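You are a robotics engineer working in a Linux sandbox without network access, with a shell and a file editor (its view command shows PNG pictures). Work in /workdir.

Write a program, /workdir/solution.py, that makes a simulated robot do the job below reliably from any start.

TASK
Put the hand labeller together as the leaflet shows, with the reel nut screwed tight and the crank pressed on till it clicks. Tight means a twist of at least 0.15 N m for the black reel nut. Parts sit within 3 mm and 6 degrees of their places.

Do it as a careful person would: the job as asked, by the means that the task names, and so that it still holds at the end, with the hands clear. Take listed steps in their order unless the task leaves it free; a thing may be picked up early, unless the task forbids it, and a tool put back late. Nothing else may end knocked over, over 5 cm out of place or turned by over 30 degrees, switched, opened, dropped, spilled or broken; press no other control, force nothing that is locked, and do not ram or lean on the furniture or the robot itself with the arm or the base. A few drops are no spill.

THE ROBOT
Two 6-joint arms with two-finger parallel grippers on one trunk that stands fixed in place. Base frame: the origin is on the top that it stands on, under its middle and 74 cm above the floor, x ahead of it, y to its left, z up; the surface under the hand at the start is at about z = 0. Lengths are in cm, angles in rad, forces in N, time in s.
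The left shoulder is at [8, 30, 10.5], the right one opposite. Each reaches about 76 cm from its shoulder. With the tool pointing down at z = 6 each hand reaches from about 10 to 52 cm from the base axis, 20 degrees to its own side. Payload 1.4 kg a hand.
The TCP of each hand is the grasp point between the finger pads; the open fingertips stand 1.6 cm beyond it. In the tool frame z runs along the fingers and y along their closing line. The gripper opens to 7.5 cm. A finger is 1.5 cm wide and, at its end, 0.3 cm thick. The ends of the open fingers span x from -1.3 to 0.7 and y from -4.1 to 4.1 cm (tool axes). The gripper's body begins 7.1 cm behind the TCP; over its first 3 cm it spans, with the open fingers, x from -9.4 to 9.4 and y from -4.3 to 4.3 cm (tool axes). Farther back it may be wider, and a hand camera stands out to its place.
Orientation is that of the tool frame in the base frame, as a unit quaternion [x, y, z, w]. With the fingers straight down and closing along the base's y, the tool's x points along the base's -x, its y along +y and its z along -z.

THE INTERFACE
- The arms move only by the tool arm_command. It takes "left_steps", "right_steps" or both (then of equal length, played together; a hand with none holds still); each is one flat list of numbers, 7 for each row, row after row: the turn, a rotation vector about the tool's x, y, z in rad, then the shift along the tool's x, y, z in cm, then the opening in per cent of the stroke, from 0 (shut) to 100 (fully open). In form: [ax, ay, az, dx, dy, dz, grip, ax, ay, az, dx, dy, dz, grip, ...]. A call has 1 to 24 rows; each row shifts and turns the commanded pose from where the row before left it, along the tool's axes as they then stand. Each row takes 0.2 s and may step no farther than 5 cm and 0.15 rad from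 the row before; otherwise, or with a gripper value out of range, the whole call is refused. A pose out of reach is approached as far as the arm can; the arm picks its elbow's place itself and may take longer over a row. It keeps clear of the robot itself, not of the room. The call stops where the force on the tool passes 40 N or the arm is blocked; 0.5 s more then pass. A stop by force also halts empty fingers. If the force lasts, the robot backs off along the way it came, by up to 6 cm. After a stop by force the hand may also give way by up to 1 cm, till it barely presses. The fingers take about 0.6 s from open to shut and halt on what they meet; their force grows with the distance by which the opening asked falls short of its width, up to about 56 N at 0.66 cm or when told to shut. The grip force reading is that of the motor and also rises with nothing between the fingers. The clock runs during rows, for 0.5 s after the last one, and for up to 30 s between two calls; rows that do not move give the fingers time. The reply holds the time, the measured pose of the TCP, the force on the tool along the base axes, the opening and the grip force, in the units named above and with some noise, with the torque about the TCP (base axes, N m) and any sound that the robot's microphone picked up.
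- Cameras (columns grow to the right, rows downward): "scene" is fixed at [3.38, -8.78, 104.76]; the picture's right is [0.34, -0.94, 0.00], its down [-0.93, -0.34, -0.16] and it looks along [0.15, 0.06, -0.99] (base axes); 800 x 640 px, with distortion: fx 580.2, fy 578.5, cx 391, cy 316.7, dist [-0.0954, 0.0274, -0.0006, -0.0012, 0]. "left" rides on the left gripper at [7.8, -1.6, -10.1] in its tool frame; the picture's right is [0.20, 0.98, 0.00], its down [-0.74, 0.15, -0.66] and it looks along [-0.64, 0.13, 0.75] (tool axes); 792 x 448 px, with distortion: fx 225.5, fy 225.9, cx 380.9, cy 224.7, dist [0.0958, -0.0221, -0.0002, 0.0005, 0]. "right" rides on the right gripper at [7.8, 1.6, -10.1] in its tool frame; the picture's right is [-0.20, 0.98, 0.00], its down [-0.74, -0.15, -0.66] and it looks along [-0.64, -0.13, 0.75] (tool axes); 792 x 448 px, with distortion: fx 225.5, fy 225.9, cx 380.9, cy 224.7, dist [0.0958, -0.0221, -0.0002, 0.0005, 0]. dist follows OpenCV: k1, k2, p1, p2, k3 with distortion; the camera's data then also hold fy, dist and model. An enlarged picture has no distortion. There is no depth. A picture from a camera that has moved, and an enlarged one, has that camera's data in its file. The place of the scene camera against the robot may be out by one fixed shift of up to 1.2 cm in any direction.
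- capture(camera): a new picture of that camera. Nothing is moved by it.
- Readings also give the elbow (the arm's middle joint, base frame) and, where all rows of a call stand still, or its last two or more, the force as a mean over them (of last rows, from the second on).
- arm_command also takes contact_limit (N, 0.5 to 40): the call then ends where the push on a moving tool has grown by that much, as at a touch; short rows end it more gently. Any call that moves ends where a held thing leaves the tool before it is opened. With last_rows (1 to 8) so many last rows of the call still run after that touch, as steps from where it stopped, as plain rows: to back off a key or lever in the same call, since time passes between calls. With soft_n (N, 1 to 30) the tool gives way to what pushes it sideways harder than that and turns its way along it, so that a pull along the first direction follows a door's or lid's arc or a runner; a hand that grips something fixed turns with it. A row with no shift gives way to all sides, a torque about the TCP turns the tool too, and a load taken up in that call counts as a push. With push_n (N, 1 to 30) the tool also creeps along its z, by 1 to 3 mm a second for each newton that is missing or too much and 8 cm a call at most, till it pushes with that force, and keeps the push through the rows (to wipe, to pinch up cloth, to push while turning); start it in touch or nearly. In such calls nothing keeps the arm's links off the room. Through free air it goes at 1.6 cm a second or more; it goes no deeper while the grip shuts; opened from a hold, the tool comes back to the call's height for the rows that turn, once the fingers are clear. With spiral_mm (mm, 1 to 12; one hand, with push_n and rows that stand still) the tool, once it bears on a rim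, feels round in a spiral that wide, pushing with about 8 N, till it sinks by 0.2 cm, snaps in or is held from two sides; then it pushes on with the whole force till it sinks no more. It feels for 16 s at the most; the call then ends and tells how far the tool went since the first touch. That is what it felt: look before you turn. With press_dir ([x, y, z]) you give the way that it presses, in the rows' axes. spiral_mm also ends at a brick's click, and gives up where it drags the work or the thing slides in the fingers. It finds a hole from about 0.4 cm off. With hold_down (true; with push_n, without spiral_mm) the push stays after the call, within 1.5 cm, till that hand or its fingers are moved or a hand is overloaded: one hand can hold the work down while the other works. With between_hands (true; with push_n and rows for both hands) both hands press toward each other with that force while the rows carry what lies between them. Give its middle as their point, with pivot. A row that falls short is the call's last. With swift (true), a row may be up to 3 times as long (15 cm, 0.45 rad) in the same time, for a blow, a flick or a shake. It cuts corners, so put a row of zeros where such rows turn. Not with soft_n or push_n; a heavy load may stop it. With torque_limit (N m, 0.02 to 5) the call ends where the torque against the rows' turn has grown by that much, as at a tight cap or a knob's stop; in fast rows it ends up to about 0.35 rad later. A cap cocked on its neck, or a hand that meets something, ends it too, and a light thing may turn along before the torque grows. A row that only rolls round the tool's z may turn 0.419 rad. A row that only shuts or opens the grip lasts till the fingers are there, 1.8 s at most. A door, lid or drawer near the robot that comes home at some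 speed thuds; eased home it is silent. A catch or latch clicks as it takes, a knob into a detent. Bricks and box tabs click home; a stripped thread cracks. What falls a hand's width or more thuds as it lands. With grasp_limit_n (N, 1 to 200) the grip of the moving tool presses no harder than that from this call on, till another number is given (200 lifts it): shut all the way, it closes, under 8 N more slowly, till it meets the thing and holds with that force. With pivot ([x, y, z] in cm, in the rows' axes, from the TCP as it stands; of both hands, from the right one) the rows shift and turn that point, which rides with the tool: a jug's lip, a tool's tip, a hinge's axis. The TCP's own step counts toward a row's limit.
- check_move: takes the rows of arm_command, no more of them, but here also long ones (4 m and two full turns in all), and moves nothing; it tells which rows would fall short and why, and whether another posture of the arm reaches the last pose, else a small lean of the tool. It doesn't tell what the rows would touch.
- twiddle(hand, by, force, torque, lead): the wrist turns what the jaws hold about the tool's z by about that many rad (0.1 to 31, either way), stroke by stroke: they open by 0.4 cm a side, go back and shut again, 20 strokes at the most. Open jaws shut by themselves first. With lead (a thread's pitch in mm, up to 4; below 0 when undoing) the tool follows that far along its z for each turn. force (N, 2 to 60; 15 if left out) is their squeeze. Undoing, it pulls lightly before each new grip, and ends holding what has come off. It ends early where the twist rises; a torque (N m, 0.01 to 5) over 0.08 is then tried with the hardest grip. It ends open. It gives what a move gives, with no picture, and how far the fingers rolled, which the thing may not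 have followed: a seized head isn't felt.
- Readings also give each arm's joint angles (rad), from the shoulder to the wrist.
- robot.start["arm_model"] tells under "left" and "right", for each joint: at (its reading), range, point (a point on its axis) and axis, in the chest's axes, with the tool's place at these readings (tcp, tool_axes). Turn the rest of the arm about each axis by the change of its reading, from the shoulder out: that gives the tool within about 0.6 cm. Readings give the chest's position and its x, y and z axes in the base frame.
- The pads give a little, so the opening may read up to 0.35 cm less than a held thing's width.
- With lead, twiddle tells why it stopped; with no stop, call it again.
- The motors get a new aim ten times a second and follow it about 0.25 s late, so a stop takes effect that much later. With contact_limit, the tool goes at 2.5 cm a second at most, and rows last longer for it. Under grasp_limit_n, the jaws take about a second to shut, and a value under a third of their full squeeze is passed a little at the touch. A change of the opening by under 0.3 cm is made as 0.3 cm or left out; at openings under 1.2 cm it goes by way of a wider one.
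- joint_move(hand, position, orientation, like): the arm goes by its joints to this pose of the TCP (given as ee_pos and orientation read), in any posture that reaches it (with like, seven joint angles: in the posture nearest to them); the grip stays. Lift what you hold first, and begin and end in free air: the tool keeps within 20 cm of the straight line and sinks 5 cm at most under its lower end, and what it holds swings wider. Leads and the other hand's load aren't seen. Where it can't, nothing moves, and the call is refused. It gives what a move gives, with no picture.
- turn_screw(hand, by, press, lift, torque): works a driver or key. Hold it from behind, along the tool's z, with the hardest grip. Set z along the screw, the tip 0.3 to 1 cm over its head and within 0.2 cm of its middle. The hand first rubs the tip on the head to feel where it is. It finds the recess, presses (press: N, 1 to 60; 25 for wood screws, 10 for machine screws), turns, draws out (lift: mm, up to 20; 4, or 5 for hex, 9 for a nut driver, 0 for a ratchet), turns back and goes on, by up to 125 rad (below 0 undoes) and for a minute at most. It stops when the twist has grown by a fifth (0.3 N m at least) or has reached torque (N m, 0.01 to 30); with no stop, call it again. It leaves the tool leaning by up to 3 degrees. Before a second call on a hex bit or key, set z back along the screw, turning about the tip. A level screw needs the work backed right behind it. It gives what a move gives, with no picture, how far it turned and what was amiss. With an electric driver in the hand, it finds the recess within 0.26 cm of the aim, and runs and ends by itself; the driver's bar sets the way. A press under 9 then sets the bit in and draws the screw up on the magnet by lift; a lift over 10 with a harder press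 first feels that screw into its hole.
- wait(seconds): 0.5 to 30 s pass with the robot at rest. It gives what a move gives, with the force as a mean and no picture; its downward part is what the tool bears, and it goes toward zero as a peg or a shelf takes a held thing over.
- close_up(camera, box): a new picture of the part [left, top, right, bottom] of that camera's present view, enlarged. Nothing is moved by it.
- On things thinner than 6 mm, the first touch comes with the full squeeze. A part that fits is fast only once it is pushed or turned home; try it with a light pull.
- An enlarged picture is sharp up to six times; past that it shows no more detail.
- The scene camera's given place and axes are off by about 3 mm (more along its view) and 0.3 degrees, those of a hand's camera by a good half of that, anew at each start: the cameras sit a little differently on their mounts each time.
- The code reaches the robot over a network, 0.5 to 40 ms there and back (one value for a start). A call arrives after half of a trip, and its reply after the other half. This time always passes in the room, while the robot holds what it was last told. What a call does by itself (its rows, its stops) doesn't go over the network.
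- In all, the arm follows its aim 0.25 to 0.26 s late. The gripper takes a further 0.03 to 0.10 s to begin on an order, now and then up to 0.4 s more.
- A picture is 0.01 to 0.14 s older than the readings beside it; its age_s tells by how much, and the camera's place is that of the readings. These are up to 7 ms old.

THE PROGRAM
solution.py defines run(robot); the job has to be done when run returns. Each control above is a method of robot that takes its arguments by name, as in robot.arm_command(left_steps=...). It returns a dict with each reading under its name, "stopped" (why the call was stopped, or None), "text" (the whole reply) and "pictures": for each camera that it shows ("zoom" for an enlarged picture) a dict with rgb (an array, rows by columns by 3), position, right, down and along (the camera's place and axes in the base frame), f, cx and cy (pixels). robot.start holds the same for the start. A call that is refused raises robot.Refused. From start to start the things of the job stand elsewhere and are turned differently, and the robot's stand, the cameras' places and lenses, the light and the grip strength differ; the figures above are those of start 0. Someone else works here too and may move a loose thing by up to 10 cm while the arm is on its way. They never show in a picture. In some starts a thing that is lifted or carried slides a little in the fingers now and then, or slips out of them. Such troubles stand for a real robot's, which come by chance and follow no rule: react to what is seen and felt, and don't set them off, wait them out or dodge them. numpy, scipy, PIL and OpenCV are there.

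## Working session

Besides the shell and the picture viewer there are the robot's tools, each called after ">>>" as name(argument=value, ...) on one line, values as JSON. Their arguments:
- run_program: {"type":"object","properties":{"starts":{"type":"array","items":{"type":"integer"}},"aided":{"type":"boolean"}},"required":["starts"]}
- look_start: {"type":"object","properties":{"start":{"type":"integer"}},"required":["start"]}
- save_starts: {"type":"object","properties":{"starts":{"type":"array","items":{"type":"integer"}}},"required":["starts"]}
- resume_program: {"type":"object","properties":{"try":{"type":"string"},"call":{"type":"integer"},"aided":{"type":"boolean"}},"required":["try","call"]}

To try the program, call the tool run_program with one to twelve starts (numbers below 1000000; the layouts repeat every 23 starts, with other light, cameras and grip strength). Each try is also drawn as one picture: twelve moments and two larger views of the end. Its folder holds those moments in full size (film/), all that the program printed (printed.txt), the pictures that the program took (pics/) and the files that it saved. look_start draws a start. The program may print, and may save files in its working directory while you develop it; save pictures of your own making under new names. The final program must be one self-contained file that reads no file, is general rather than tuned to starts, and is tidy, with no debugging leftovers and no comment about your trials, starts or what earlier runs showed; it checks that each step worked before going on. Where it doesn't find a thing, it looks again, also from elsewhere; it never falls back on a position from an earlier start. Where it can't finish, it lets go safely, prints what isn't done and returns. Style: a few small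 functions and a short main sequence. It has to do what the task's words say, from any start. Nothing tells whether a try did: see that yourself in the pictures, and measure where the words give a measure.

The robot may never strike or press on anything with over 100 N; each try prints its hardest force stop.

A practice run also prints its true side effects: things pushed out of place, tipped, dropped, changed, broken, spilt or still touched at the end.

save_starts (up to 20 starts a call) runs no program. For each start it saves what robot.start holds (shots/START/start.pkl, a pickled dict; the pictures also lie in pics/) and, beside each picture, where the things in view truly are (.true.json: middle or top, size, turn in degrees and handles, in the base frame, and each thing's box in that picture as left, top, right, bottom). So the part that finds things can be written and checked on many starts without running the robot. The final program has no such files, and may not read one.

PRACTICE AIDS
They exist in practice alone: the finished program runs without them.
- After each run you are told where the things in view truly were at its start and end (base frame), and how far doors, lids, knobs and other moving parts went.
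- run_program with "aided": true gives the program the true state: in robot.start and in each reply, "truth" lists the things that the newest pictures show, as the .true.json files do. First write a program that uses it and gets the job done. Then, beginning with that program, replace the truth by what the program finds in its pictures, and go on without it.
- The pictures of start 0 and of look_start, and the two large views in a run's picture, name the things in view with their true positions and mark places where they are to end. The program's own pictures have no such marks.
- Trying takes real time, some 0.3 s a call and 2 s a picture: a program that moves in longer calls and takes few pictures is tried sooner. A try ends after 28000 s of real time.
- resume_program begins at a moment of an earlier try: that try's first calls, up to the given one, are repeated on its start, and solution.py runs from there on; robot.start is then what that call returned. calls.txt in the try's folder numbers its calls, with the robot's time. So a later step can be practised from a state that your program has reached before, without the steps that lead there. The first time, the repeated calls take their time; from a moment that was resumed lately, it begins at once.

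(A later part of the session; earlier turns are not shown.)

```bash
cd /workdir/dev && cat a_geometry.py b_shapes.py b2_parts.py c_arm.py
```

```text
import contextlib
import copy
import functools
import itertools
import re

import cv2
import numpy as np
from numpy.linalg import inv, norm
from scipy.ndimage import median_filter
from scipy.optimize import least_squares
from scipy.spatial import ConvexHull
from scipy.spatial.transform import Rotation

# ---------------------------------------------------------------- poses (4 x 4, cm and rad)

X, Y, Z = np.eye(3)
DEG = np.pi / 180
RANDOM = np.random.default_rng(1)


def pose(at=(0, 0, 0), turn=(0, 0, 0)):
    """Pose(s) from a place and a rotation vector."""
    at, turn = np.broadcast_arrays(np.array(at, float), np.array(turn, float))
    out = np.zeros(at.shape[:-1] + (4, 4))
    out[..., :3, :3] = Rotation.from_rotvec(turn.reshape(-1, 3).copy()).as_matrix().reshape(at.shape + (3,))
    out[..., :3, 3], out[..., 3, 3] = at, 1
    return out


def frame(x, y, z, at):
    out = np.eye(4)
    out[:3] = np.column_stack([x, y, z, at])
    return out


def spin(axis, angle):
    return pose(turn=np.multiply.outer(angle, axis))


def turn_of(p):
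    return Rotation.from_matrix(p[..., :3, :3]).as_rotvec()


def place(p, points):
    """Points carried by a pose."""
    return np.asarray(points) @ np.swapaxes(p[..., :3, :3], -1, -2) + (p[:3, 3] if p.ndim == 2 else p[..., None, :3, 3])


def nudge(p, step):
    """A pose turned about its own origin by step[:3] and shifted by step[3:], both along the outer axes."""
    out = pose(turn=step[:3]) @ p
    out[:3, 3] = p[:3, 3] + step[3:]
    return out


def gap(start, goal):
    """The step that nudges start onto goal."""
    return np.r_[turn_of(goal @ inv(start)), goal[:3, 3] - start[:3, 3]]


def unit(v):
    return v / np.maximum(norm(v, axis=-1, keepdims=True), 1e-9)


def angle_between(a, b):
    return np.arctan2(norm(np.cross(a, b), axis=-1), np.sum(a * b, axis=-1))


def levelled(p, height):
    """A pose with the same place and heading seen from above, but upright and at this height."""
    return pose((*p[:2, 3], height), np.arctan2(p[1, 0], p[0, 0]) * Z)


def within(p, points, half_x, half_y):
    """Which points lie over a level rectangle about a pose."""
    return (np.abs((points[..., :2] - p[:2, 3]) @ p[:2, :2]) < (half_x, half_y)).all(-1)


# ---------------------------------------------------------------- shapes

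class Solid:
    """A convex body; its edges count by weight in a fit. An inner one stands for a bore or a mark on another."""

    def __init__(self, points, weight=1.0, inner=False):
        self.points, self.weight, self.inner = np.array(points, float), weight, inner
        hull = ConvexHull(self.points)
        self.planes = np.unique(hull.equations.round(5), axis=0)
        face, corner = np.nonzero(hull.neighbors > np.arange(len(hull.simplices))[:, None])
        normals = hull.equations[np.stack([face, hull.neighbors[face, corner]], 1), :3]
        ends = np.stack([hull.simplices[face, (corner + k) % 3] for k in (1, 2)], 1)
        bend = angle_between(normals[:, 0], normals[:, 1])
        self.ends, self.normals, self.sharp = ends[bend > 0.01], normals[bend > 0.01], bend[bend > 0.01] > 50 * DEG
        self.middle = (self.points.min(0) + self.points.max(0)) / 2
        self.half, self.radius = np.ptp(self.points, axis=0) / 2, norm(self.points - self.middle, axis=1).max()

    def outline(self, eye, spacing):
        """Evenly spread points, with their directions, on the edges that show from eye."""
        facing = np.einsum("eki,ei->ek", self.normals, eye - self.points[self.ends[:, 0]]) > 0.05
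        ends = self.ends[(facing[:, 0] != facing[:, 1]) | (facing.all(1) & self.sharp)]
        start, span = self.points[ends[:, 0]], self.points[ends[:, 1]] - self.points[ends[:, 0]]
        length = norm(span, axis=1)
        count = np.floor(length / spacing + np.arange(len(ends)) * 0.618 % 1).astype(int)
        edge = np.repeat(np.arange(len(ends)), count)
        share = (np.arange(len(edge)) - (np.cumsum(count) - count)[edge] + 0.5) / count[edge]
        self.last = ends[edge], share  # DEV
        return start[edge] + share[:, None] * span[edge], unit(span[edge])

    def hides(self, points, eye, margin):
        """Which points lie behind this body, grown by margin, as seen from eye."""
        rays = eye - points
        near = norm(np.cross(self.middle - points, unit(rays)), axis=1) < self.radius + margin
        out = np.zeros(len(points), bool)
        depth = points[near] @ self.planes[:, :3].T + self.planes[:, 3] - margin
        rate = rays[near] @ self.planes[:, :3].T
        cross = -depth / np.where(np.abs(rate) < 1e-9, 1e-9, rate)
        out[near] = np.where(rate < 0, cross, 0).max(1, initial=0) < np.where(rate >= 0, cross, 1).min(1, initial=1)
        return out

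    def distance(self, points):
        return (points @ self.planes[:, :3].T + self.planes[:, 3]).max(-1)


def lathe(profile, at=(0, 0), sides=40, **looks):
    """A body of revolution about z from (radius, height) pairs."""
    a = np.arange(sides) * 2 * np.pi / sides
    return Solid([(at[0] + r * c, at[1] + r * s, z) for r, z in profile for c, s in zip(np.cos(a), np.sin(a))], **looks)


def drum(radius, low, high, at=(0, 0), **looks):
    return lathe([(radius, low), (radius, high)], at, **looks)


def bore(radius, low, high, at=(0, 0)):
    return drum(radius, low, high, at, inner=True)


def prism(corners, low, high, **looks):
    return Solid([(x, y, z) for z in (low, high) for x, y in corners], **looks)


def box(xs, ys, zs, rounding=0.0, **looks):
    corners = np.array(list(itertools.product(xs, ys, zs)), float)
    if not rounding:
        return Solid(corners, **looks)
    outward = np.sign(corners - corners.mean(0))
    ball = unit(np.array([d for d in itertools.product(range(4), repeat=3) if sum(d) == 3], float))
    return Solid((corners[:, None] + rounding * outward[:, None] * (ball - 1)).reshape(-1, 3), **looks)


def moved(shape, at):
    return [Solid(place(at, solid.points), solid.weight, solid.inner) for solid in shape]


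def gaps(balls, bodies, far=3.0):
    """The least distance, up to far, from balls (x, y, z, radius) to each solid of bodies (shape, pose)."""
    balls, out = balls.reshape(-1, 4), []
    for shape, at in bodies:
        local = place(inv(at), balls[:, :3])
        for solid in (s for s in shape if not s.inner):
            near = (np.abs(local - solid.middle) < solid.half + balls[:, 3:] + far).all(1)
            out.append((solid.distance(local[near]) - balls[near, 3]).min(initial=far))
    return np.array(out)


# ---------------------------------------------------------------- the labeller, its board and the leaflet

def pin(at, radius, top):
    return lathe([(radius, 1.2), (radius, top - 0.35), (radius - 0.12, top)], at, sides=20, weight=2.0)


def flanged(radius, thickness, boss, height, hole):
    return [drum(radius, 0, thickness), drum(boss, thickness, height), bore(hole, 0, height)]


def rounded(radius, low, high, rounding, at):
    corner = [(rounding * (1 - np.sin(a)), rounding * (1 - np.cos(a))) for a in np.linspace(0, np.pi / 2, 4)]
    return lathe([(radius - r, z) for r, rise in corner for z in (low + rise, high - rise)], at, sides=24)


def flip(height):
    return pose((0, 0, height), np.pi * X)


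BOARD_TOP, BASE_FOOT, BASE_TOP = 0.8, 1.1, 1.2
SPINDLE, DRUM_PIN, SPOOL_PIN, SLOT = (-7.8, 1.2), (6.8, 3.0), (0.0, 4.2), (3.6, -4.0)
ROLLER_PINS, NEST_PINS = ((0.4, -1.8), (-3.6, -5.2)), ((7.8, -4.8), (10.6, -4.8))
PLATE_STAND = pose((6, 11, BOARD_TOP))
SPINS = spin(Z, np.arange(24) * 15 * DEG)
ONLY = np.eye(4)[None]

BOARD = [box((-33, 33), (-15, 15), (0, BOARD_TOP)), box((3.8, 8.2), (10.2, 11.8), (BOARD_TOP, 1.6)),
         box((26.35, 27.15), (-1.5, 0.5), (BOARD_TOP, 2.0))]
BASE = [box((-13, 13), (-7.5, 7.5), (0, BASE_TOP), 0.15), drum(0.5, BASE_TOP, 4.9, SPINDLE, sides=20, weight=2.0),
        lathe([(0.4, 4.9), (0.4, 6.25), (0.28, 6.6)], SPINDLE, sides=20, weight=2.0), pin(DRUM_PIN, 0.5, 3.9),
        pin(SPOOL_PIN, 0.4, 4.5), *(pin(at, 0.3, 4.4) for at in ROLLER_PINS), *(pin(at, 0.3, 2.5) for at in NEST_PINS),
        box((1.6, 5.6), (-4.65, -3.35), (BASE_TOP, 2.27), weight=2.0),
        box((2.05, 5.15), (-4.2, -3.8), (BASE_TOP, 2.27), weight=2.0, inner=True)]
LEAFLET = [Solid([(x, y, z) for x in (-21, 21) for y, z in ((-9.8, 0.15), (5.4, 26.5), (5.7, 26.35), (-9.5, 0))]),
           Solid([(x, y, z) for x in (-20, 20) for y, z in ((-9, 0), (5.7, 25.5), (9.7, 0))], weight=0)]
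SURROUNDINGS = [box((57, 90), (-70, 70), (0, 90)), box((-90, -60), (-70, 70), (0, 25))]


class Kind:
    """What is known of a kind of part, in its own frame (origin under its middle, z up as it is fitted).

    colour is that of the first solid; the best of its grips comes first;
    rests are the turns (degrees about x and y) in which it can lie; twins are the poses that look alike.
    """

    def __init__(self, name, shape, colour, grips, rests, twins=SPINS):
        self.name, self.shape, self.colour, self.grips, self.twins = name, shape, np.array(colour, float), grips, twins
        self.points = np.vstack([solid.points for solid in shape if not solid.inner])
        self.middle = (self.points.min(0) + self.points.max(0)) / 2
        self.radius = norm(self.points - self.middle, axis=1).max()
        self.round = len(twins) >= len(SPINS)
        self.rests = [self.resting(x, y) for x, y in rests]
        self.tumbles = [self.resting(x, y) for x in range(0, 181 if self.round else 360, 26)
                        for y in ([0] if self.round else range(-78, 79, 26)) if x % 52 == 0 or abs(y) < 60]
        grid = np.stack(np.meshgrid(*(np.arange(low + 0.1, high, 0.3) for low, high in
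                                      zip(self.points.min(0), self.points.max(0)))), -1).reshape(-1, 3)
        inside = [np.any([solid.distance(grid) < 0 for solid in shape if solid.inner == inner], 0) for inner in (False, True)]
        self.filling = grid[inside[0] & ~inside[1]]

    def resting(self, about_x, about_y):
        """The pose in which the part, turned by so many degrees, lies over the origin."""
        turn = spin(X, about_x * DEG) @ spin(Y, about_y * DEG)
        return pose(-np.r_[place(turn, self.middle)[:2], place(turn, self.points)[:, 2].min()]) @ turn


def grip(point, width, headings=(0,), depths=(1.0, 1.3)):
    """A point to take between the pads, the width there, and the hand's headings (degrees) and distances from it."""
    return point, width, headings, depths


def either_way_up(twins, height):
    return np.concatenate([twins, flip(height) @ twins])


ROLLER = Kind("white roller", [drum(0.9, 0, 2.8), bore(0.33, 0, 2.8)], (245, 240, 215),
              [grip((0, 0, 1.6), 1.8)], [(0, 0), (90, 0)], either_way_up(SPINS, 2.8))
NEST = Kind("orange nest",
            [box((-2.2, 2.2), (-1.45, -0.05), (0, 1.6)), *(bore(0.35, 0, 1.6, (x, -0.75)) for x in (-1.4, 1.4)),
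             *(prism([(0, -0.05), (0, 0.2), (1.2 * s, 1.45), (2.2 * s, 1.45), (2.2 * s, -0.05)], 0, 1.6) for s in (-1, 1))],
            (212, 126, 58), [grip((0, -0.2, 0.95), 4.4, [90, 270])], [(0, 0), (90, 0), (-90, 0), (0, 90), (0, -90)],
            np.array([np.eye(4), pose((0, 0, 1.6), np.pi * Y)]))
PLATE = Kind("peel plate", [box((-1.5, 1.5), (-0.15, 0.15), (0, 3.4))], (170, 170, 160),
             [grip((0, 0, 2.5), 0.3), grip((0, 0, 2.7), 3.0, [90], (1.55, 1.85, 2.1))], [(90, 0), (0, 0)], either_way_up(SPINS[::12], 3.4))
HUB = Kind("grey hub", flanged(4.2, 0.3, 1.2, 2.6, 0.53), (140, 141, 133),
           [grip((0, 0, 1.6), 2.4)], [(0, 0), (142.5, 0), (180, 0)])
ROLL = Kind("label roll", [drum(2.9, 0, 2.2), bore(1.45, 0, 2.2), bore(1.25, 0, 2.2)], (232, 222, 180),
            [grip((0, 0, 1.15), 5.8)], [(0, 0), (90, 0)], either_way_up(SPINS, 2.2))
COVER = Kind("red cover", flanged(4.2, 0.26, 1.2, 1.4, 0.53), (190, 88, 76),
             [grip((0, 0, 1.15), 2.4)], [(0, 0), (180, 0)])
NUT = Kind("black nut", [drum(1.3, 0.18, 1.3), drum(0.8, 0, 0.18), bore(0.433, 0, 1.3)], (60, 60, 56),
           [grip((0, 0, 0.9), 2.6)], [(0, 0), (90, 0), (180, 0)])
SPOOL = Kind("blue spool", flanged(2.6, 0.3, 1.1, 2.9, 0.43), (49, 80, 127),
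             [grip((0, 0, 1.8), 2.2)], [(0, 0), (120, 0), (180, 0)])
DRUM = Kind("black drum", [drum(2.2, 0.1, 2.7), drum(1.2, 0, 2.8), lathe([(0.5, 2.8), (0.5, 3.65), (0.38, 4.0)], sides=20)],
            (51, 51, 47), [grip((0, 0, 3.5), 1.0), grip((0, 0, 1.5), 4.4)], [(0, 0), (90, 0), (144, 0)])
CRANK = Kind("crank", [rounded(0.8, 1.8, 4.0, 0.3, (3.8, 0)), box((-1.1, 4.6), (-0.85, 0.85), (1.2, 1.7), 0.15),
                       drum(1.1, 0, 1.2), bore(0.53, 0, 1.2)], (55, 55, 52),
             [grip((0, 0, 0.85), 2.2, [0, 180]), grip((1.75, 0, 1.4), 5.7, [90, 270]), grip((3.8, 0, 3.0), 1.6, range(0, 360, 30))], [(94, 0), (-94, 0), (0, 0)], ONLY)
WOOD, GREEN, TABLE = np.array([(160, 145, 115), (82, 117, 80), (188, 184, 168)], float)


class Step:
    """A step of the leaflet: the part, its seat in the base's frame, and how far above that it meets what takes it."""

    def __init__(self, kind, over, height, entry):
        self.kind, self.seat, self.travel = kind, pose((*over, height)), entry - height


JOB = [*(Step(ROLLER, at, BASE_TOP, 4.4) for at in ROLLER_PINS), Step(NEST, (9.2, -4.05), BASE_TOP, 2.5),
       Step(PLATE, SLOT, BASE_TOP, 2.27), Step(HUB, SPINDLE, BASE_TOP, 6.6), Step(ROLL, SPINDLE, 1.5, 3.8),
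       Step(COVER, SPINDLE, 3.8, 6.6), Step(NUT, SPINDLE, 5.95, 6.6), Step(SPOOL, SPOOL_PIN, BASE_TOP, 4.5),
       Step(DRUM, DRUM_PIN, BASE_TOP, 3.9), Step(CRANK, DRUM_PIN, 4.1, 5.2)]
NUT_SEAT, CRANK_SEAT = pose((*SPINDLE, 5.2)), pose((*DRUM_PIN, 4.0))


# ---------------------------------------------------------------- the arm's kinematics and bulk

HANDS = ("left", "right")
SIDE = {"left": 1, "right": -1}
SHOULDER = {hand: np.array([6.0, 30.0 * side, 10.5]) for hand, side in SIDE.items()}
LINKS = [((0, 0, 0), Z), ((2, 0, 0), Y), ((0, 0, 26.4), Y), ((-6, 0, 24.5), Y), ((0, 0, 7.4), X), ((0, 0, 0), Z)]
MASSES = [(1, (0, 0, 13), 1.5), (2, (-5, 0, 13), 1.0), (3, (-2, 0, 4), 0.45), (4, (0, 0, 2), 0.4), (5, (1, 0, 7), 0.7)]
TOOL = pose((4.4, 0, 16.65))
LOWEST = np.array([-2.58, -1.53, 0.04, -1.536, -1.536, -2.059])
HIGHEST = np.array([2.58, 2.05, 3.05, 1.536, 1.536, 2.059])
STROKE = 7.5


def link_poses(hand, q):
    """The frames of the six joints and of the tool, for joint angles (... x 6)."""
    frames = [pose(SHOULDER[hand])]
    for k, (offset, axis) in enumerate(LINKS):
        frames.append(frames[-1] @ pose(offset, np.multiply.outer(q[..., k], axis)))
    return frames[1:] + [frames[-1] @ TOOL]


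def joints_for(hand, tool, offsets=0.0):
    """Joint angles for tool pose(s), and how far (rad) they stay from every limit; below zero: out of reach."""
    wrist = (tool @ inv(TOOL))[..., :3, 3] - SHOULDER[hand]
    swing = np.arctan2(wrist[..., 1], wrist[..., 0])
    local = spin(Z, -swing) @ tool
    pitch = np.arctan2(local[..., 0, 2], local[..., 2, 2]) % (2 * np.pi)
    yaw = -np.arcsin(np.clip(local[..., 1, 2], -1, 1))
    rest = spin(X, -yaw) @ spin(Y, -pitch) @ local
    out = np.hypot(wrist[..., 0], wrist[..., 1]) - 2 - 7.4 * np.sin(pitch)
    up = wrist[..., 2] - 7.4 * np.cos(pitch)
    upper, fore = 26.4, np.hypot(6, 24.5)
    cosine = (out ** 2 + up ** 2 - upper ** 2 - fore ** 2) / (2 * upper * fore)
    bend = np.arccos(np.clip(cosine, -1, 1))
    lift = np.arctan2(out, up) - np.arctan2(fore * np.sin(bend), upper + fore * np.cos(bend))
    elbow = bend + np.arctan2(6, 24.5)
    q = np.stack([swing, lift, elbow, pitch - lift - elbow, yaw, np.arctan2(rest[..., 1, 0], rest[..., 0, 0])], -1)
    return q, np.minimum(np.minimum(q - offsets - LOWEST, HIGHEST - q + offsets).min(-1), 2 * (0.97 - cosine))


def weight_torques(hand, q):
    """What the arm's own weight asks of joints two to five (N m)."""
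    frames, torques = link_poses(hand, q), np.zeros(q.shape)
    for link, middle, mass in MASSES:
        for joint in range(1, link + 1):
            lever = (frames[link] @ np.r_[middle, 1])[..., :3] - frames[joint][..., :3, 3]
            torques[..., joint] += np.sum(np.cross(lever, -0.0981 * mass * Z) * (frames[joint][..., :3, :3] @ LINKS[joint][1]), -1)
    return torques[..., 1:5]


def pointing(at, heading, lean=0.0):
    """Tool pose(s) with the fingers down, the camera behind them as seen along heading, leaning that way by lean."""
    return pose(at) @ spin(Z, heading) @ spin(Y, np.pi - lean)


def finger_shape(width):
    """Both fingers as the hand's camera sees them, in the tool's frame."""
    pad = [(x, y, z) for x, z in ((-0.57, 1.58), (0.52, 1.58), (1.1, -5.8), (-5.4, -5.8), (-1.96, 0)) for y in (0, 0.12)]
    knee = [(x, y, -1.14) for x in (0.71, -2.4) for y in (0.12, 0.61)]
    tip = [(x, y, z) for x, z in ((-0.55, 1.58), (0.5, 1.58), (-1.76, 0)) for y in (0.12, 0.29)]
    root = [(x, y, z) for x in (-4.9, 1.08) for y in (0.12, 2.35) for z in (-5.8, -6.5)]
    fingers = [Solid(np.add(points, (0, width / 2 + 0.015, 0)) * (1, side, 1), weight)
               for side in (1, -1) for points, weight in ((pad, 1), (tip + knee, 1), (knee + root, 0))]
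    return fingers + [box((-9, 1.3), (-4.6, 4.6), (-10, -6.7), weight=0)]


def hand_balls(width, side):
    """Balls (x, y, z, radius) that fill the gripper and its camera, in the tool's frame."""
    balls = []
    for z in (1.58, 1.1, 0.6, 0, -0.7, -1.5, -2.4, -3.4, -4.4, -5.3, -6.2):
        back = np.interp(z, (-6.2, -5.3, -3.6, 0, 1.58), (-8, -6, -4.2, -2, -0.6))
        front, thick = np.interp(z, (-5.8, 1.58), (1.1, 0.6)), np.interp(z, (-5.9, -1.15, 1.58), (2.3, 0.6, 0.3))
        radius = 0.07 * (1.58 - z)
        for x in np.linspace(back, front, 2 + int((front - back) / (0.45 + 2 * radius))):
            balls += [(x, s * (width / 2 + y), z, radius) for s in (1, -1) for y in (radius, thick)]
    balls += [(x, y, -8.4, 1.8) for x in np.linspace(-8.2, 0, 5) for y in np.linspace(-3.3, 3.3, 4)]
    balls += [(x, y, -6.1, 0.8) for x in (-9.2, -7.8) for y in np.linspace(-3.8, 3.8, 7)]
    balls += [(-4.4, 0, -12, 3.4), (-8.3, 0, -11.8, 2.4), (1.5, -0.6 * side, -12.3, 1.2), (4.8, -1.1 * side, -11.6, 1.2)]
    return np.array(balls + [(8.3, -1.6 * side, -10.7, 2.0)])


def carried(poses, balls):
    """Balls carried by each of several poses."""
    points = place(poses, balls[:, :3])
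    return np.concatenate([points, np.broadcast_to(balls[:, 3:], points.shape[:-1] + (1,))], -1)


def arm_balls(frames):
    """Balls that fill the upper arm, and balls that fill the forearm and wrist, for link_poses' frames."""
    upper = carried(frames[1], np.array([(0, 2, 0, 3.8), (0, -2, 0, 3.8)] + [(0, 0, z, 3.9) for z in range(3, 28, 3)]))
    fore = carried(frames[2], np.array([(-6, 0, z, 4.5) for z in np.linspace(2, 24.5, 7)]))
    return upper, np.concatenate([fore, carried(frames[3], np.array([(0, 0, 3.5, 4.8), (0, 0, 7.4, 4.6)]))], -2)


STAND = [drum(5.0, 0, 2.5, sides=12), drum(2.5, 0, 90, sides=12),
         *(drum(4.2, 0, 8, SHOULDER[hand][:2], sides=12) for hand in HANDS),
         *(box((2.4, 9.6), np.add(SHOULDER[hand][1], (-10, 10)), (0, 0.5)) for hand in HANDS)]
```

```bash
cd /workdir/dev && cat d_vision.py e_finding.py
```

```text
# ---------------------------------------------------------------- fitting shapes to pictures

class View:
    """An enlarged (undistorted) picture with its camera's pose, and the bodies that may hide things in it."""

    def __init__(self, picture, camera=None, screens=()):
        self.camera = camera_pose(picture) if camera is None else camera
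        self.f, self.centre = picture["f"], np.array([picture["cx"], picture["cy"]])
        self.image, self.screens = picture["rgb"].astype(np.float32), list(screens)
        self.size = np.array(self.image.shape[1::-1])
        self.slopes = {}

    def behind(self, screens):
        """The same view with more bodies that may hide things."""
        view = copy.copy(self)
        view.screens = self.screens + screens
        return view

    def project(self, points):
        local = place(inv(self.camera), points)
        return self.f * local[..., :2] / np.maximum(local[..., 2:], 1e-3) + self.centre

    def scale(self, at):
        """Pixels per cm at a pose."""
        return self.f / norm(at[:3, 3] - self.camera[:3, 3])

    def ray(self, pixels):
        flat = (np.asarray(pixels, float) - self.centre) / self.f
        return np.concatenate([flat, np.ones_like(flat[..., :1])], -1) @ self.camera[:3, :3].T

    def on_level(self, pixels, height):
        ray = self.ray(pixels)
        return self.camera[:3, 3] + ray * (height - self.camera[2, 3]) / ray[..., 2:]

    def holds(self, pixels, border=3):
        return ((pixels > border) & (pixels < self.size - 1 - border)).all(-1)

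    def edge_strength(self, pixels, normals, level):
        """Colour change across the normals at pixels (points x steps x 2), in units of the picture's grain."""
        if level not in self.slopes:
            image = self.image
            for _ in range(level):
                image = cv2.pyrDown(image)
            image = cv2.GaussianBlur(image, (0, 0), 0.8)
            gx, gy = cv2.Sobel(image, -1, 1, 0), cv2.Sobel(image, -1, 0, 1)
            self.slopes[level] = gx, gy, np.median(norm(gx[::3, ::3], axis=2)) + 1.5
        gx, gy, grain = self.slopes[level]
        at = (pixels / 2 ** level).astype(np.float32)
        gx, gy = (cv2.remap(g, at, None, cv2.INTER_LINEAR) for g in (gx, gy))
        nx, ny = normals.T[:, :, None, None].astype(np.float32)
        across, along = norm(gx * nx + gy * ny, axis=2), norm(gy * nx - gx * ny, axis=2)
        return np.maximum(across - along, 0) * self.holds(pixels) / grain


def camera_pose(picture):
    axes = Rotation.from_matrix(np.column_stack([picture["right"], picture["down"], picture["along"]]))
    return pose(picture["position"], axes.as_rotvec())


def enlarge(robot, name, camera, points=None):
    """An enlarged picture of the part of a camera's view that holds these points, or of all of it."""
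    lens = robot.start["pictures"][name]
    size = np.array(lens["rgb"].shape[1::-1])
    low, high = np.zeros(2), size
    if points is not None:
        local = place(inv(camera), points)
        flat = np.clip(local[:, :2] / np.maximum(local[:, 2:], 0.1), -1.6, 1.6)
        square = np.sum(flat ** 2, 1, keepdims=True)
        pixels = flat * (1 + lens["dist"][0] * square + lens["dist"][1] * square ** 2) * lens["f"] + (lens["cx"], lens["cy"])
        low, high = np.clip(pixels.min(0), 0, size), np.clip(pixels.max(0), 0, size)
    half = size / 2 * np.clip(1.1 * ((high - low) / size).max(), 1 / 6, 1)
    middle = np.clip((low + high) / 2, half, size - half)
    return robot.close_up(camera=name, box=[int(v) for v in np.r_[middle - half, middle + half]])["pictures"]["zoom"]


def around(middle, radius):
    return middle + radius * np.vstack([np.eye(3), -np.eye(3)])


def contour(view, shape, at, spacing):
    """The visible edge points of a shape at a pose: places and directions in its own frame, and weights."""
    eye = place(inv(at), view.camera[:3, 3])
    found = [solid.outline(eye, spacing * min(1.0, solid.radius ** 0.5) if solid.weight else np.inf) for solid in shape]
    points, tangents = (np.concatenate(part) for part in zip(*found))
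    owner = np.repeat(np.arange(len(shape)), [len(p) for p, _ in found])
    world = place(at, points)
    keep = view.holds(view.project(world)) & (norm(np.cross(tangents, unit(eye - points)), axis=1) > 0.15)
    for index, solid in enumerate(shape):
        keep &= ~solid.hides(points, eye, -0.01) | (owner == index)
    for solids, where, margin in view.screens:
        back = inv(where)
        for solid in solids:
            keep &= ~solid.hides(place(back, world), place(back, view.camera[:3, 3]), margin)
    view.last = owner[keep], np.concatenate([s.last[0] for s in shape])[keep], np.concatenate([s.last[1] for s in shape])[keep]  # DEV
    return points[keep], tangents[keep], np.array([solid.weight for solid in shape])[owner[keep]]


class Matches:
    """The picture's edges found within reach (cm) across a shape's contour."""

    STEPS = np.arange(-9, 10)

    def __init__(self, view, shape, at, reach, spacing):
        self.view = view
        self.points, tangents, self.weights = contour(view, shape, at, spacing)
        world = place(at, self.points)
        self.pixels = view.project(world)
        along = unit(view.project(world + 0.01 * tangents @ at[:3, :3].T) - self.pixels)
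        self.normals = along[:, ::-1] * [1, -1]
        cells = (self.pixels // (1.5 * spacing * view.scale(at))) @ (1, 1j)
        _, cell, crowd = np.unique(cells, return_inverse=True, return_counts=True)
        self.lengths = self.weights / crowd[cell]  # edges that fall together in the picture count once
        self.offsets = self.strength = np.zeros((len(world), len(self.STEPS) - 2))
        self.stride = 1.0
        if len(world):
            self.stride = max(0.7, reach * view.f / np.median(norm(world - view.camera[:3, 3], axis=1)) / 8)
            line = self.pixels[:, None] + self.stride * self.STEPS[:, None] * self.normals[:, None]
            s = view.edge_strength(line, self.normals, int(np.clip(np.log2(self.stride) + 0.2, 0, 4)))
            before, here, after = s[:, :-2], s[:, 1:-1], s[:, 2:]
            self.offsets = self.stride * (self.STEPS[1:-1] + 0.5 * (before - after) / np.minimum(before - 2 * here + after, -1e-6))
            self.strength = ((here > before) & (here >= after)) * here ** 2 / (here ** 2 + 25)
            self.strength *= np.sqrt(here / (here.max(1, keepdims=True) + 1e-6))

    def pull(self, at, width):
        """Per point: the way (pixels) to the likely edge, the trust in it, and how a step of the pose moves it."""
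        world = place(at, self.points)
        shift = np.sum((self.view.project(world) - self.pixels) * self.normals, 1)
        miss = self.offsets - shift[:, None]
        chance = self.strength * np.exp(-0.5 * (miss / (width * self.stride)) ** 2)
        total = chance.sum(1)
        local = place(inv(self.view.camera), world)
        slope = np.column_stack([self.normals, -np.sum(self.normals * local[:, :2], 1) / local[:, 2]])
        slope = (self.view.f / local[:, 2:] * slope) @ self.view.camera[:3, :3].T
        jacobian = np.hstack([np.cross(world - at[:3, 3], slope), slope])
        return (chance * miss).sum(1) / (total + 1e-9), total / (total + 0.15), jacobian


class Fit:
    """A fitted pose with its covariance; score is the share of the contour that lies on edges, merit grows with its length."""

    def __init__(self, at, cov, matches):
        trust = np.concatenate([match.pull(at, 0.8)[1] for match in matches])
        weights = np.concatenate([match.weights for match in matches])
        self.at, self.cov, self.seen = at, cov, weights.sum()
        self.score = trust @ weights / (self.seen + 1e-6)
        self.merit = (trust - 0.25) @ np.concatenate([match.lengths for match in matches])


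def fit(views, shape, prior, cov, reaches, start=None, spacing=None):
    """The pose near prior that lays the shape's contour on the edges of the pictures."""
    at, belief = (prior if start is None else start), inv(cov)
    for reach in reaches:
        matches = [Matches(view, shape, at, reach, spacing or min(0.3, 12 / view.scale(at))) for view in views]
        for width in (4, 3, 2, 1.5, 1, 0.8, 0.8):
            information, wanted = belief.copy(), belief @ gap(at, prior)
            for match in matches:
                miss, trust, jacobian = match.pull(at, width)
                weighted = jacobian.T * (0.1 * trust * match.weights / (width * match.stride) ** 2)
                information += weighted @ jacobian
                wanted += weighted @ miss
            at = nudge(at, np.linalg.solve(information, wanted))
    return Fit(at, inv(information), matches)


def spread(turn, shift, lever=np.zeros(3)):
    """A covariance from the spreads of turn (rad) and shift (cm), each one number or three, of a point at lever."""
    carry = np.eye(6)
    carry[3:, :3] = np.cross(lever, np.eye(3)).T
    return carry @ np.diag(np.r_[np.ones(3) * turn, np.ones(3) * shift] ** 2) @ carry.T


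def slide(view, shape, at, reach):
    """The merit and pose of a shape at the place, on its level and within reach (cm), where it meets most edges."""
    match, stride = Matches(view, shape, at, 0.1, 0.35), 0.16 * view.scale(at)
    if not len(match.points):
        return -np.inf, at
    shifts = np.mgrid[-reach:reach:0.16, -reach:reach:0.16].reshape(2, -1).T * view.scale(at)
    strength = view.edge_strength(match.pixels[:, None] + shifts, match.normals, int(np.clip(np.log2(stride) - 0.5, 0, 4)))
    merits = match.lengths @ (strength / (strength + 12) - 0.25)
    return merits.max(), pose(view.on_level(view.project(at[:3, 3]) + shifts[merits.argmax()], at[2, 3]) - at[:3, 3]) @ at


def best_fit(views, shape, priors, cov, reaches, keep=3, jitters=0):
    """Fit roughly from each of several poses, and from random ones about them, then finely from the best."""
    steps = np.vstack([np.zeros(6), 0.7 * RANDOM.multivariate_normal(np.zeros(6), cov, jitters)])
    spacing = np.clip(30 / views[0].scale(priors[0]), 0.2, max(0.4, max(solid.radius for solid in shape) / 15))
    rough = [(fit(views, shape, prior, cov, reaches[:1], nudge(prior, step), spacing), prior) for prior in priors for step in steps]
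    rough.sort(key=lambda pair: -pair[0].merit)
    return max((fit(views, shape, prior, cov, reaches[1:], first.at) for first, prior in rough[:keep]), key=lambda f: f.merit)


# ---------------------------------------------------------------- finding things by their colour

def likeness(colours, colour, darker=0.3, brighter=0.25, tint=0.06):
    """How well (0 to 1) colours match a colour, given how much darker, brighter or tinted they may look."""
    seen, wanted = np.log(colours + 15), np.log(colour + 15)
    bright = (seen - wanted).mean(-1)
    hue = norm(seen - wanted - bright[..., None], axis=-1) / (tint * (1 + 6 * np.std(wanted, axis=-1) * 3 ** 0.5))
    return np.exp(-0.5 * (hue ** 2 + (bright / np.where(bright < 0, darker, brighter)) ** 2))


class Map:
    """A picture redrawn as the table seen from straight above, without what the robot (balls) hides."""

    CELL, LEVEL = 0.25, 1.6
    GRID = np.stack(np.meshgrid(np.arange(-4, 64, CELL), np.arange(-60, 60, CELL), LEVEL, indexing="ij"), -1)[:, :, 0]

    def __init__(self, view, balls):
        self.view = view
        hidden = np.zeros(view.image.shape[:2], np.uint8)
        for ball in balls[place(inv(view.camera), balls[:, :3])[:, 2] > balls[:, 3] + 1]:
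            radius = ball[3] * view.f / norm(ball[:3] - view.camera[:3, 3])
            cv2.circle(hidden, view.project(ball[:3]).astype(int).tolist(), int(radius), 1, -1)
        pixels = view.project(self.GRID).astype(np.float32)
        self.shown = view.holds(pixels) & (cv2.remap(hidden, pixels, None, cv2.INTER_NEAREST) == 0)
        self.colours = cv2.remap(view.image, pixels, None, cv2.INTER_LINEAR) + 1

    def slab(self, tint, half_x, half_y, headings, height):
        """The pose of the rectangle within whose rim a tint (weights of log red, green, blue) stands out most."""
        tinted = np.log(self.colours + 15) @ tint
        tinted = np.where(self.shown, np.clip(tinted - np.median(tinted[self.shown]), -0.25, 0.25), 0).astype(np.float32)
        reach = int((np.hypot(half_x, half_y) + 3) / self.CELL)
        cells = np.stack(np.mgrid[-reach:reach + 1, -reach:reach + 1], -1) * self.CELL
        found = []
        for heading in headings:
            core, inner, outer = (within(spin(Z, heading), cells, half_x + d, half_y + d) for d in (-2, 0, 2))
            kernel = (inner & ~core) / (inner & ~core).sum() - (outer & ~inner) / (outer & ~inner).sum()
            match = cv2.filter2D(tinted, -1, kernel, borderType=cv2.BORDER_CONSTANT)
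            found.append((match.max(), *self.GRID[np.unravel_index(match.argmax(), match.shape)][:2], heading))
        _, x, y, heading = max(found)
        return pose((x, y, height), heading * Z)

    def balanced(self, board, base):
        """The map with the light's colour and unevenness taken out, and without the leaflet and the robot's stand."""
        ground = np.where(within(board, self.GRID, 33, 15)[..., None], WOOD, TABLE)
        ground[within(base, self.GRID, 13, 7.5)] = GREEN
        self.shown &= ~within(board @ pose((0, 40, 0)), self.GRID, 25, 23) & (norm(self.GRID[..., :2], axis=2) > 5.5)
        self.shown &= within(board, self.GRID, 54, 35)
        for shoulder in SHOULDER.values():
            self.shown &= ~within(pose(shoulder - 6 * X), self.GRID, 10, 10.5)
        light = self.colours / ground
        light[~self.shown] = np.median(light[self.shown], axis=0) if self.shown.any() else 1
        self.colours /= cv2.resize(median_filter(light[3::6, 3::6], (13, 13, 1)), self.shown.shape[::-1])
        bare = likeness(self.colours, ground, 0.1, 0.06, 0.03)
        rim = within(board, self.GRID, 34, 16) & ~within(board, self.GRID, 32, 14)
        bare[rim] = np.maximum(*(likeness(self.colours[rim], colour, 0.1, 0.06, 0.03) for colour in (WOOD, TABLE)))
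        self.odd, self.changed = (1 - bare) * self.shown, np.zeros(self.shown.shape)
        return self

    def compare(self, before):
        """Mark what has changed since an earlier map by the same camera."""
        self.changed = (1 - likeness(self.colours, before.colours, 0.07, 0.07, 0.04)) * self.shown * before.shown

    def like(self, kind, cells=...):
        """How much cells look like a kind of part. The plate mirrors its surroundings, so it shows only as a change."""
        looks = 0.2 + 0.8 * self.changed[cells] if kind is PLATE else likeness(self.colours[cells], kind.colour)
        return looks * self.odd[cells]

    def spots(self, kind, taken, most):
        """Places, the likeliest first, where a patch of the kind's colour and size stands out on all sides."""
        like, size = self.like(kind), kind.shape[0].half[0] / self.CELL
        disc = cv2.getStructuringElement(cv2.MORPH_ELLIPSE, (2 * int(size) + 1,) * 2)
        rim = cv2.GaussianBlur(like + 0.3 * ~self.shown, (0, 0), 0.2 * size)
        ring = [np.roll(rim, ((1.3 * size + 3) * way[:2, 0]).round().astype(int), (0, 1)) for way in SPINS[::2]]
        contrast = cv2.filter2D(like, -1, disc / disc.sum()) - np.percentile(ring, 70, axis=0)
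        for middle, radius in taken:
            contrast[norm(self.GRID - self.view.on_level(self.view.project(middle), self.LEVEL), axis=2) < radius] = 0
        while most and contrast.max() > 0.06:
            spot = self.GRID[np.unravel_index(contrast.argmax(), contrast.shape)]
            contrast[norm(self.GRID - spot, axis=2) < kind.shape[0].radius + 1] = 0
            most -= 1
            yield spot

    def cells(self, points):
        cells = (self.view.on_level(self.view.project(points), self.LEVEL) - self.GRID[0, 0])[:, :2] / self.CELL
        return tuple(np.clip(cells.round().astype(int), 0, np.array(self.shown.shape) - 1).T)

    def shows(self, point):
        return self.shown[self.cells(around(point, 1.5))].all()

    def agreement(self, kind, at):
        """How well the colours within the outline of a part's first solid match the part."""
        solid = kind.shape[0]
        return self.like(kind, self.cells(place(at, solid.middle + 0.7 * (solid.points - solid.middle)))).mean()


def identify(view, kind, spot, ground, rests, reach):
    """The best fit of a part, resting in any of these ways, that shows its first solid within reach of spot."""
    fits = []
    for rest in rests:
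        upright = kind.round and abs(rest[2, 2]) > 0.99
        poses = SPINS[:1 if upright else None] @ rest
        middles = place(poses, kind.shape[0].middle[None])[:, 0]
        poses[:, :3, 3] += view.on_level(view.project(spot), ground + middles[0, 2]) - middles
        slid = sorted((slide(view, kind.shape, at, reach) for at in poses), key=lambda pair: -pair[0])[:4]
        fits.append(best_fit([view], kind.shape, [at for _, at in slid], spread(0.2, 0.45), (0.7, 0.4, 0.25, 0.15, 0.12),
                             jitters=14 if upright else 2))
    return first_unless_outdone(fits, 0.15)


def first_unless_outdone(fits, share):
    """The first of several fits, unless another has more merit by this share."""
    return max(fits, key=lambda f: f.merit + share * abs(f.merit) * (f is fits[0]))


def unspun(kind, at, like):
    """A round part's pose, turned about its own axis to be most like another."""
    turn = inv(at) @ like
    return at @ spin(Z, kind.round * np.arctan2(turn[1, 0] - turn[0, 1], turn[0, 0] + turn[1, 1]))


def laid_flat(kind, at, ground):
    """The pose nearest to at in which a part rests on a level surface."""
    ups = np.array([(rest @ twin)[2, :3] for rest in kind.rests for twin in kind.twins]) @ at[:3, :3].T
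    up = ups[ups[:, 2].argmax()]
    flat = spin(unit(np.cross(up, Z)), angle_between(up, Z)) @ at
    flat[:2, 3] += (place(at, kind.middle) - place(flat, kind.middle))[:2]
    flat[2, 3] += ground - place(flat, kind.points)[:, 2].min()
    return flat


def track(views, kind, at, cov, drift=0.05):
    """Fit a part in one view after the other, whose places may drift by so many cm; the score is that of the last."""
    for view in views:
        doubt = np.clip(np.trace(cov[3:, 3:]) ** 0.5 + kind.radius * np.trace(cov[:3, :3]) ** 0.5 / 3, 0.25, 1.2)
        reach = min(doubt, 0.8 * np.ptp(kind.points, axis=0).min())
        found = best_fit([view], kind.shape, [at], cov, np.geomspace(reach, 0.07, 4), jitters=int(18 * doubt ** 2 / reach))
        at = found.at = unspun(kind, found.at, at)
        cov = found.cov + spread(4 * DEG * drift, drift * np.array([1, 1, 0.5]))
    return found


def likelier(plain, free):
    """The fit with the tighter prior, unless the other is clearly better."""
    return plain if plain.score > free.score - 0.06 else free
```

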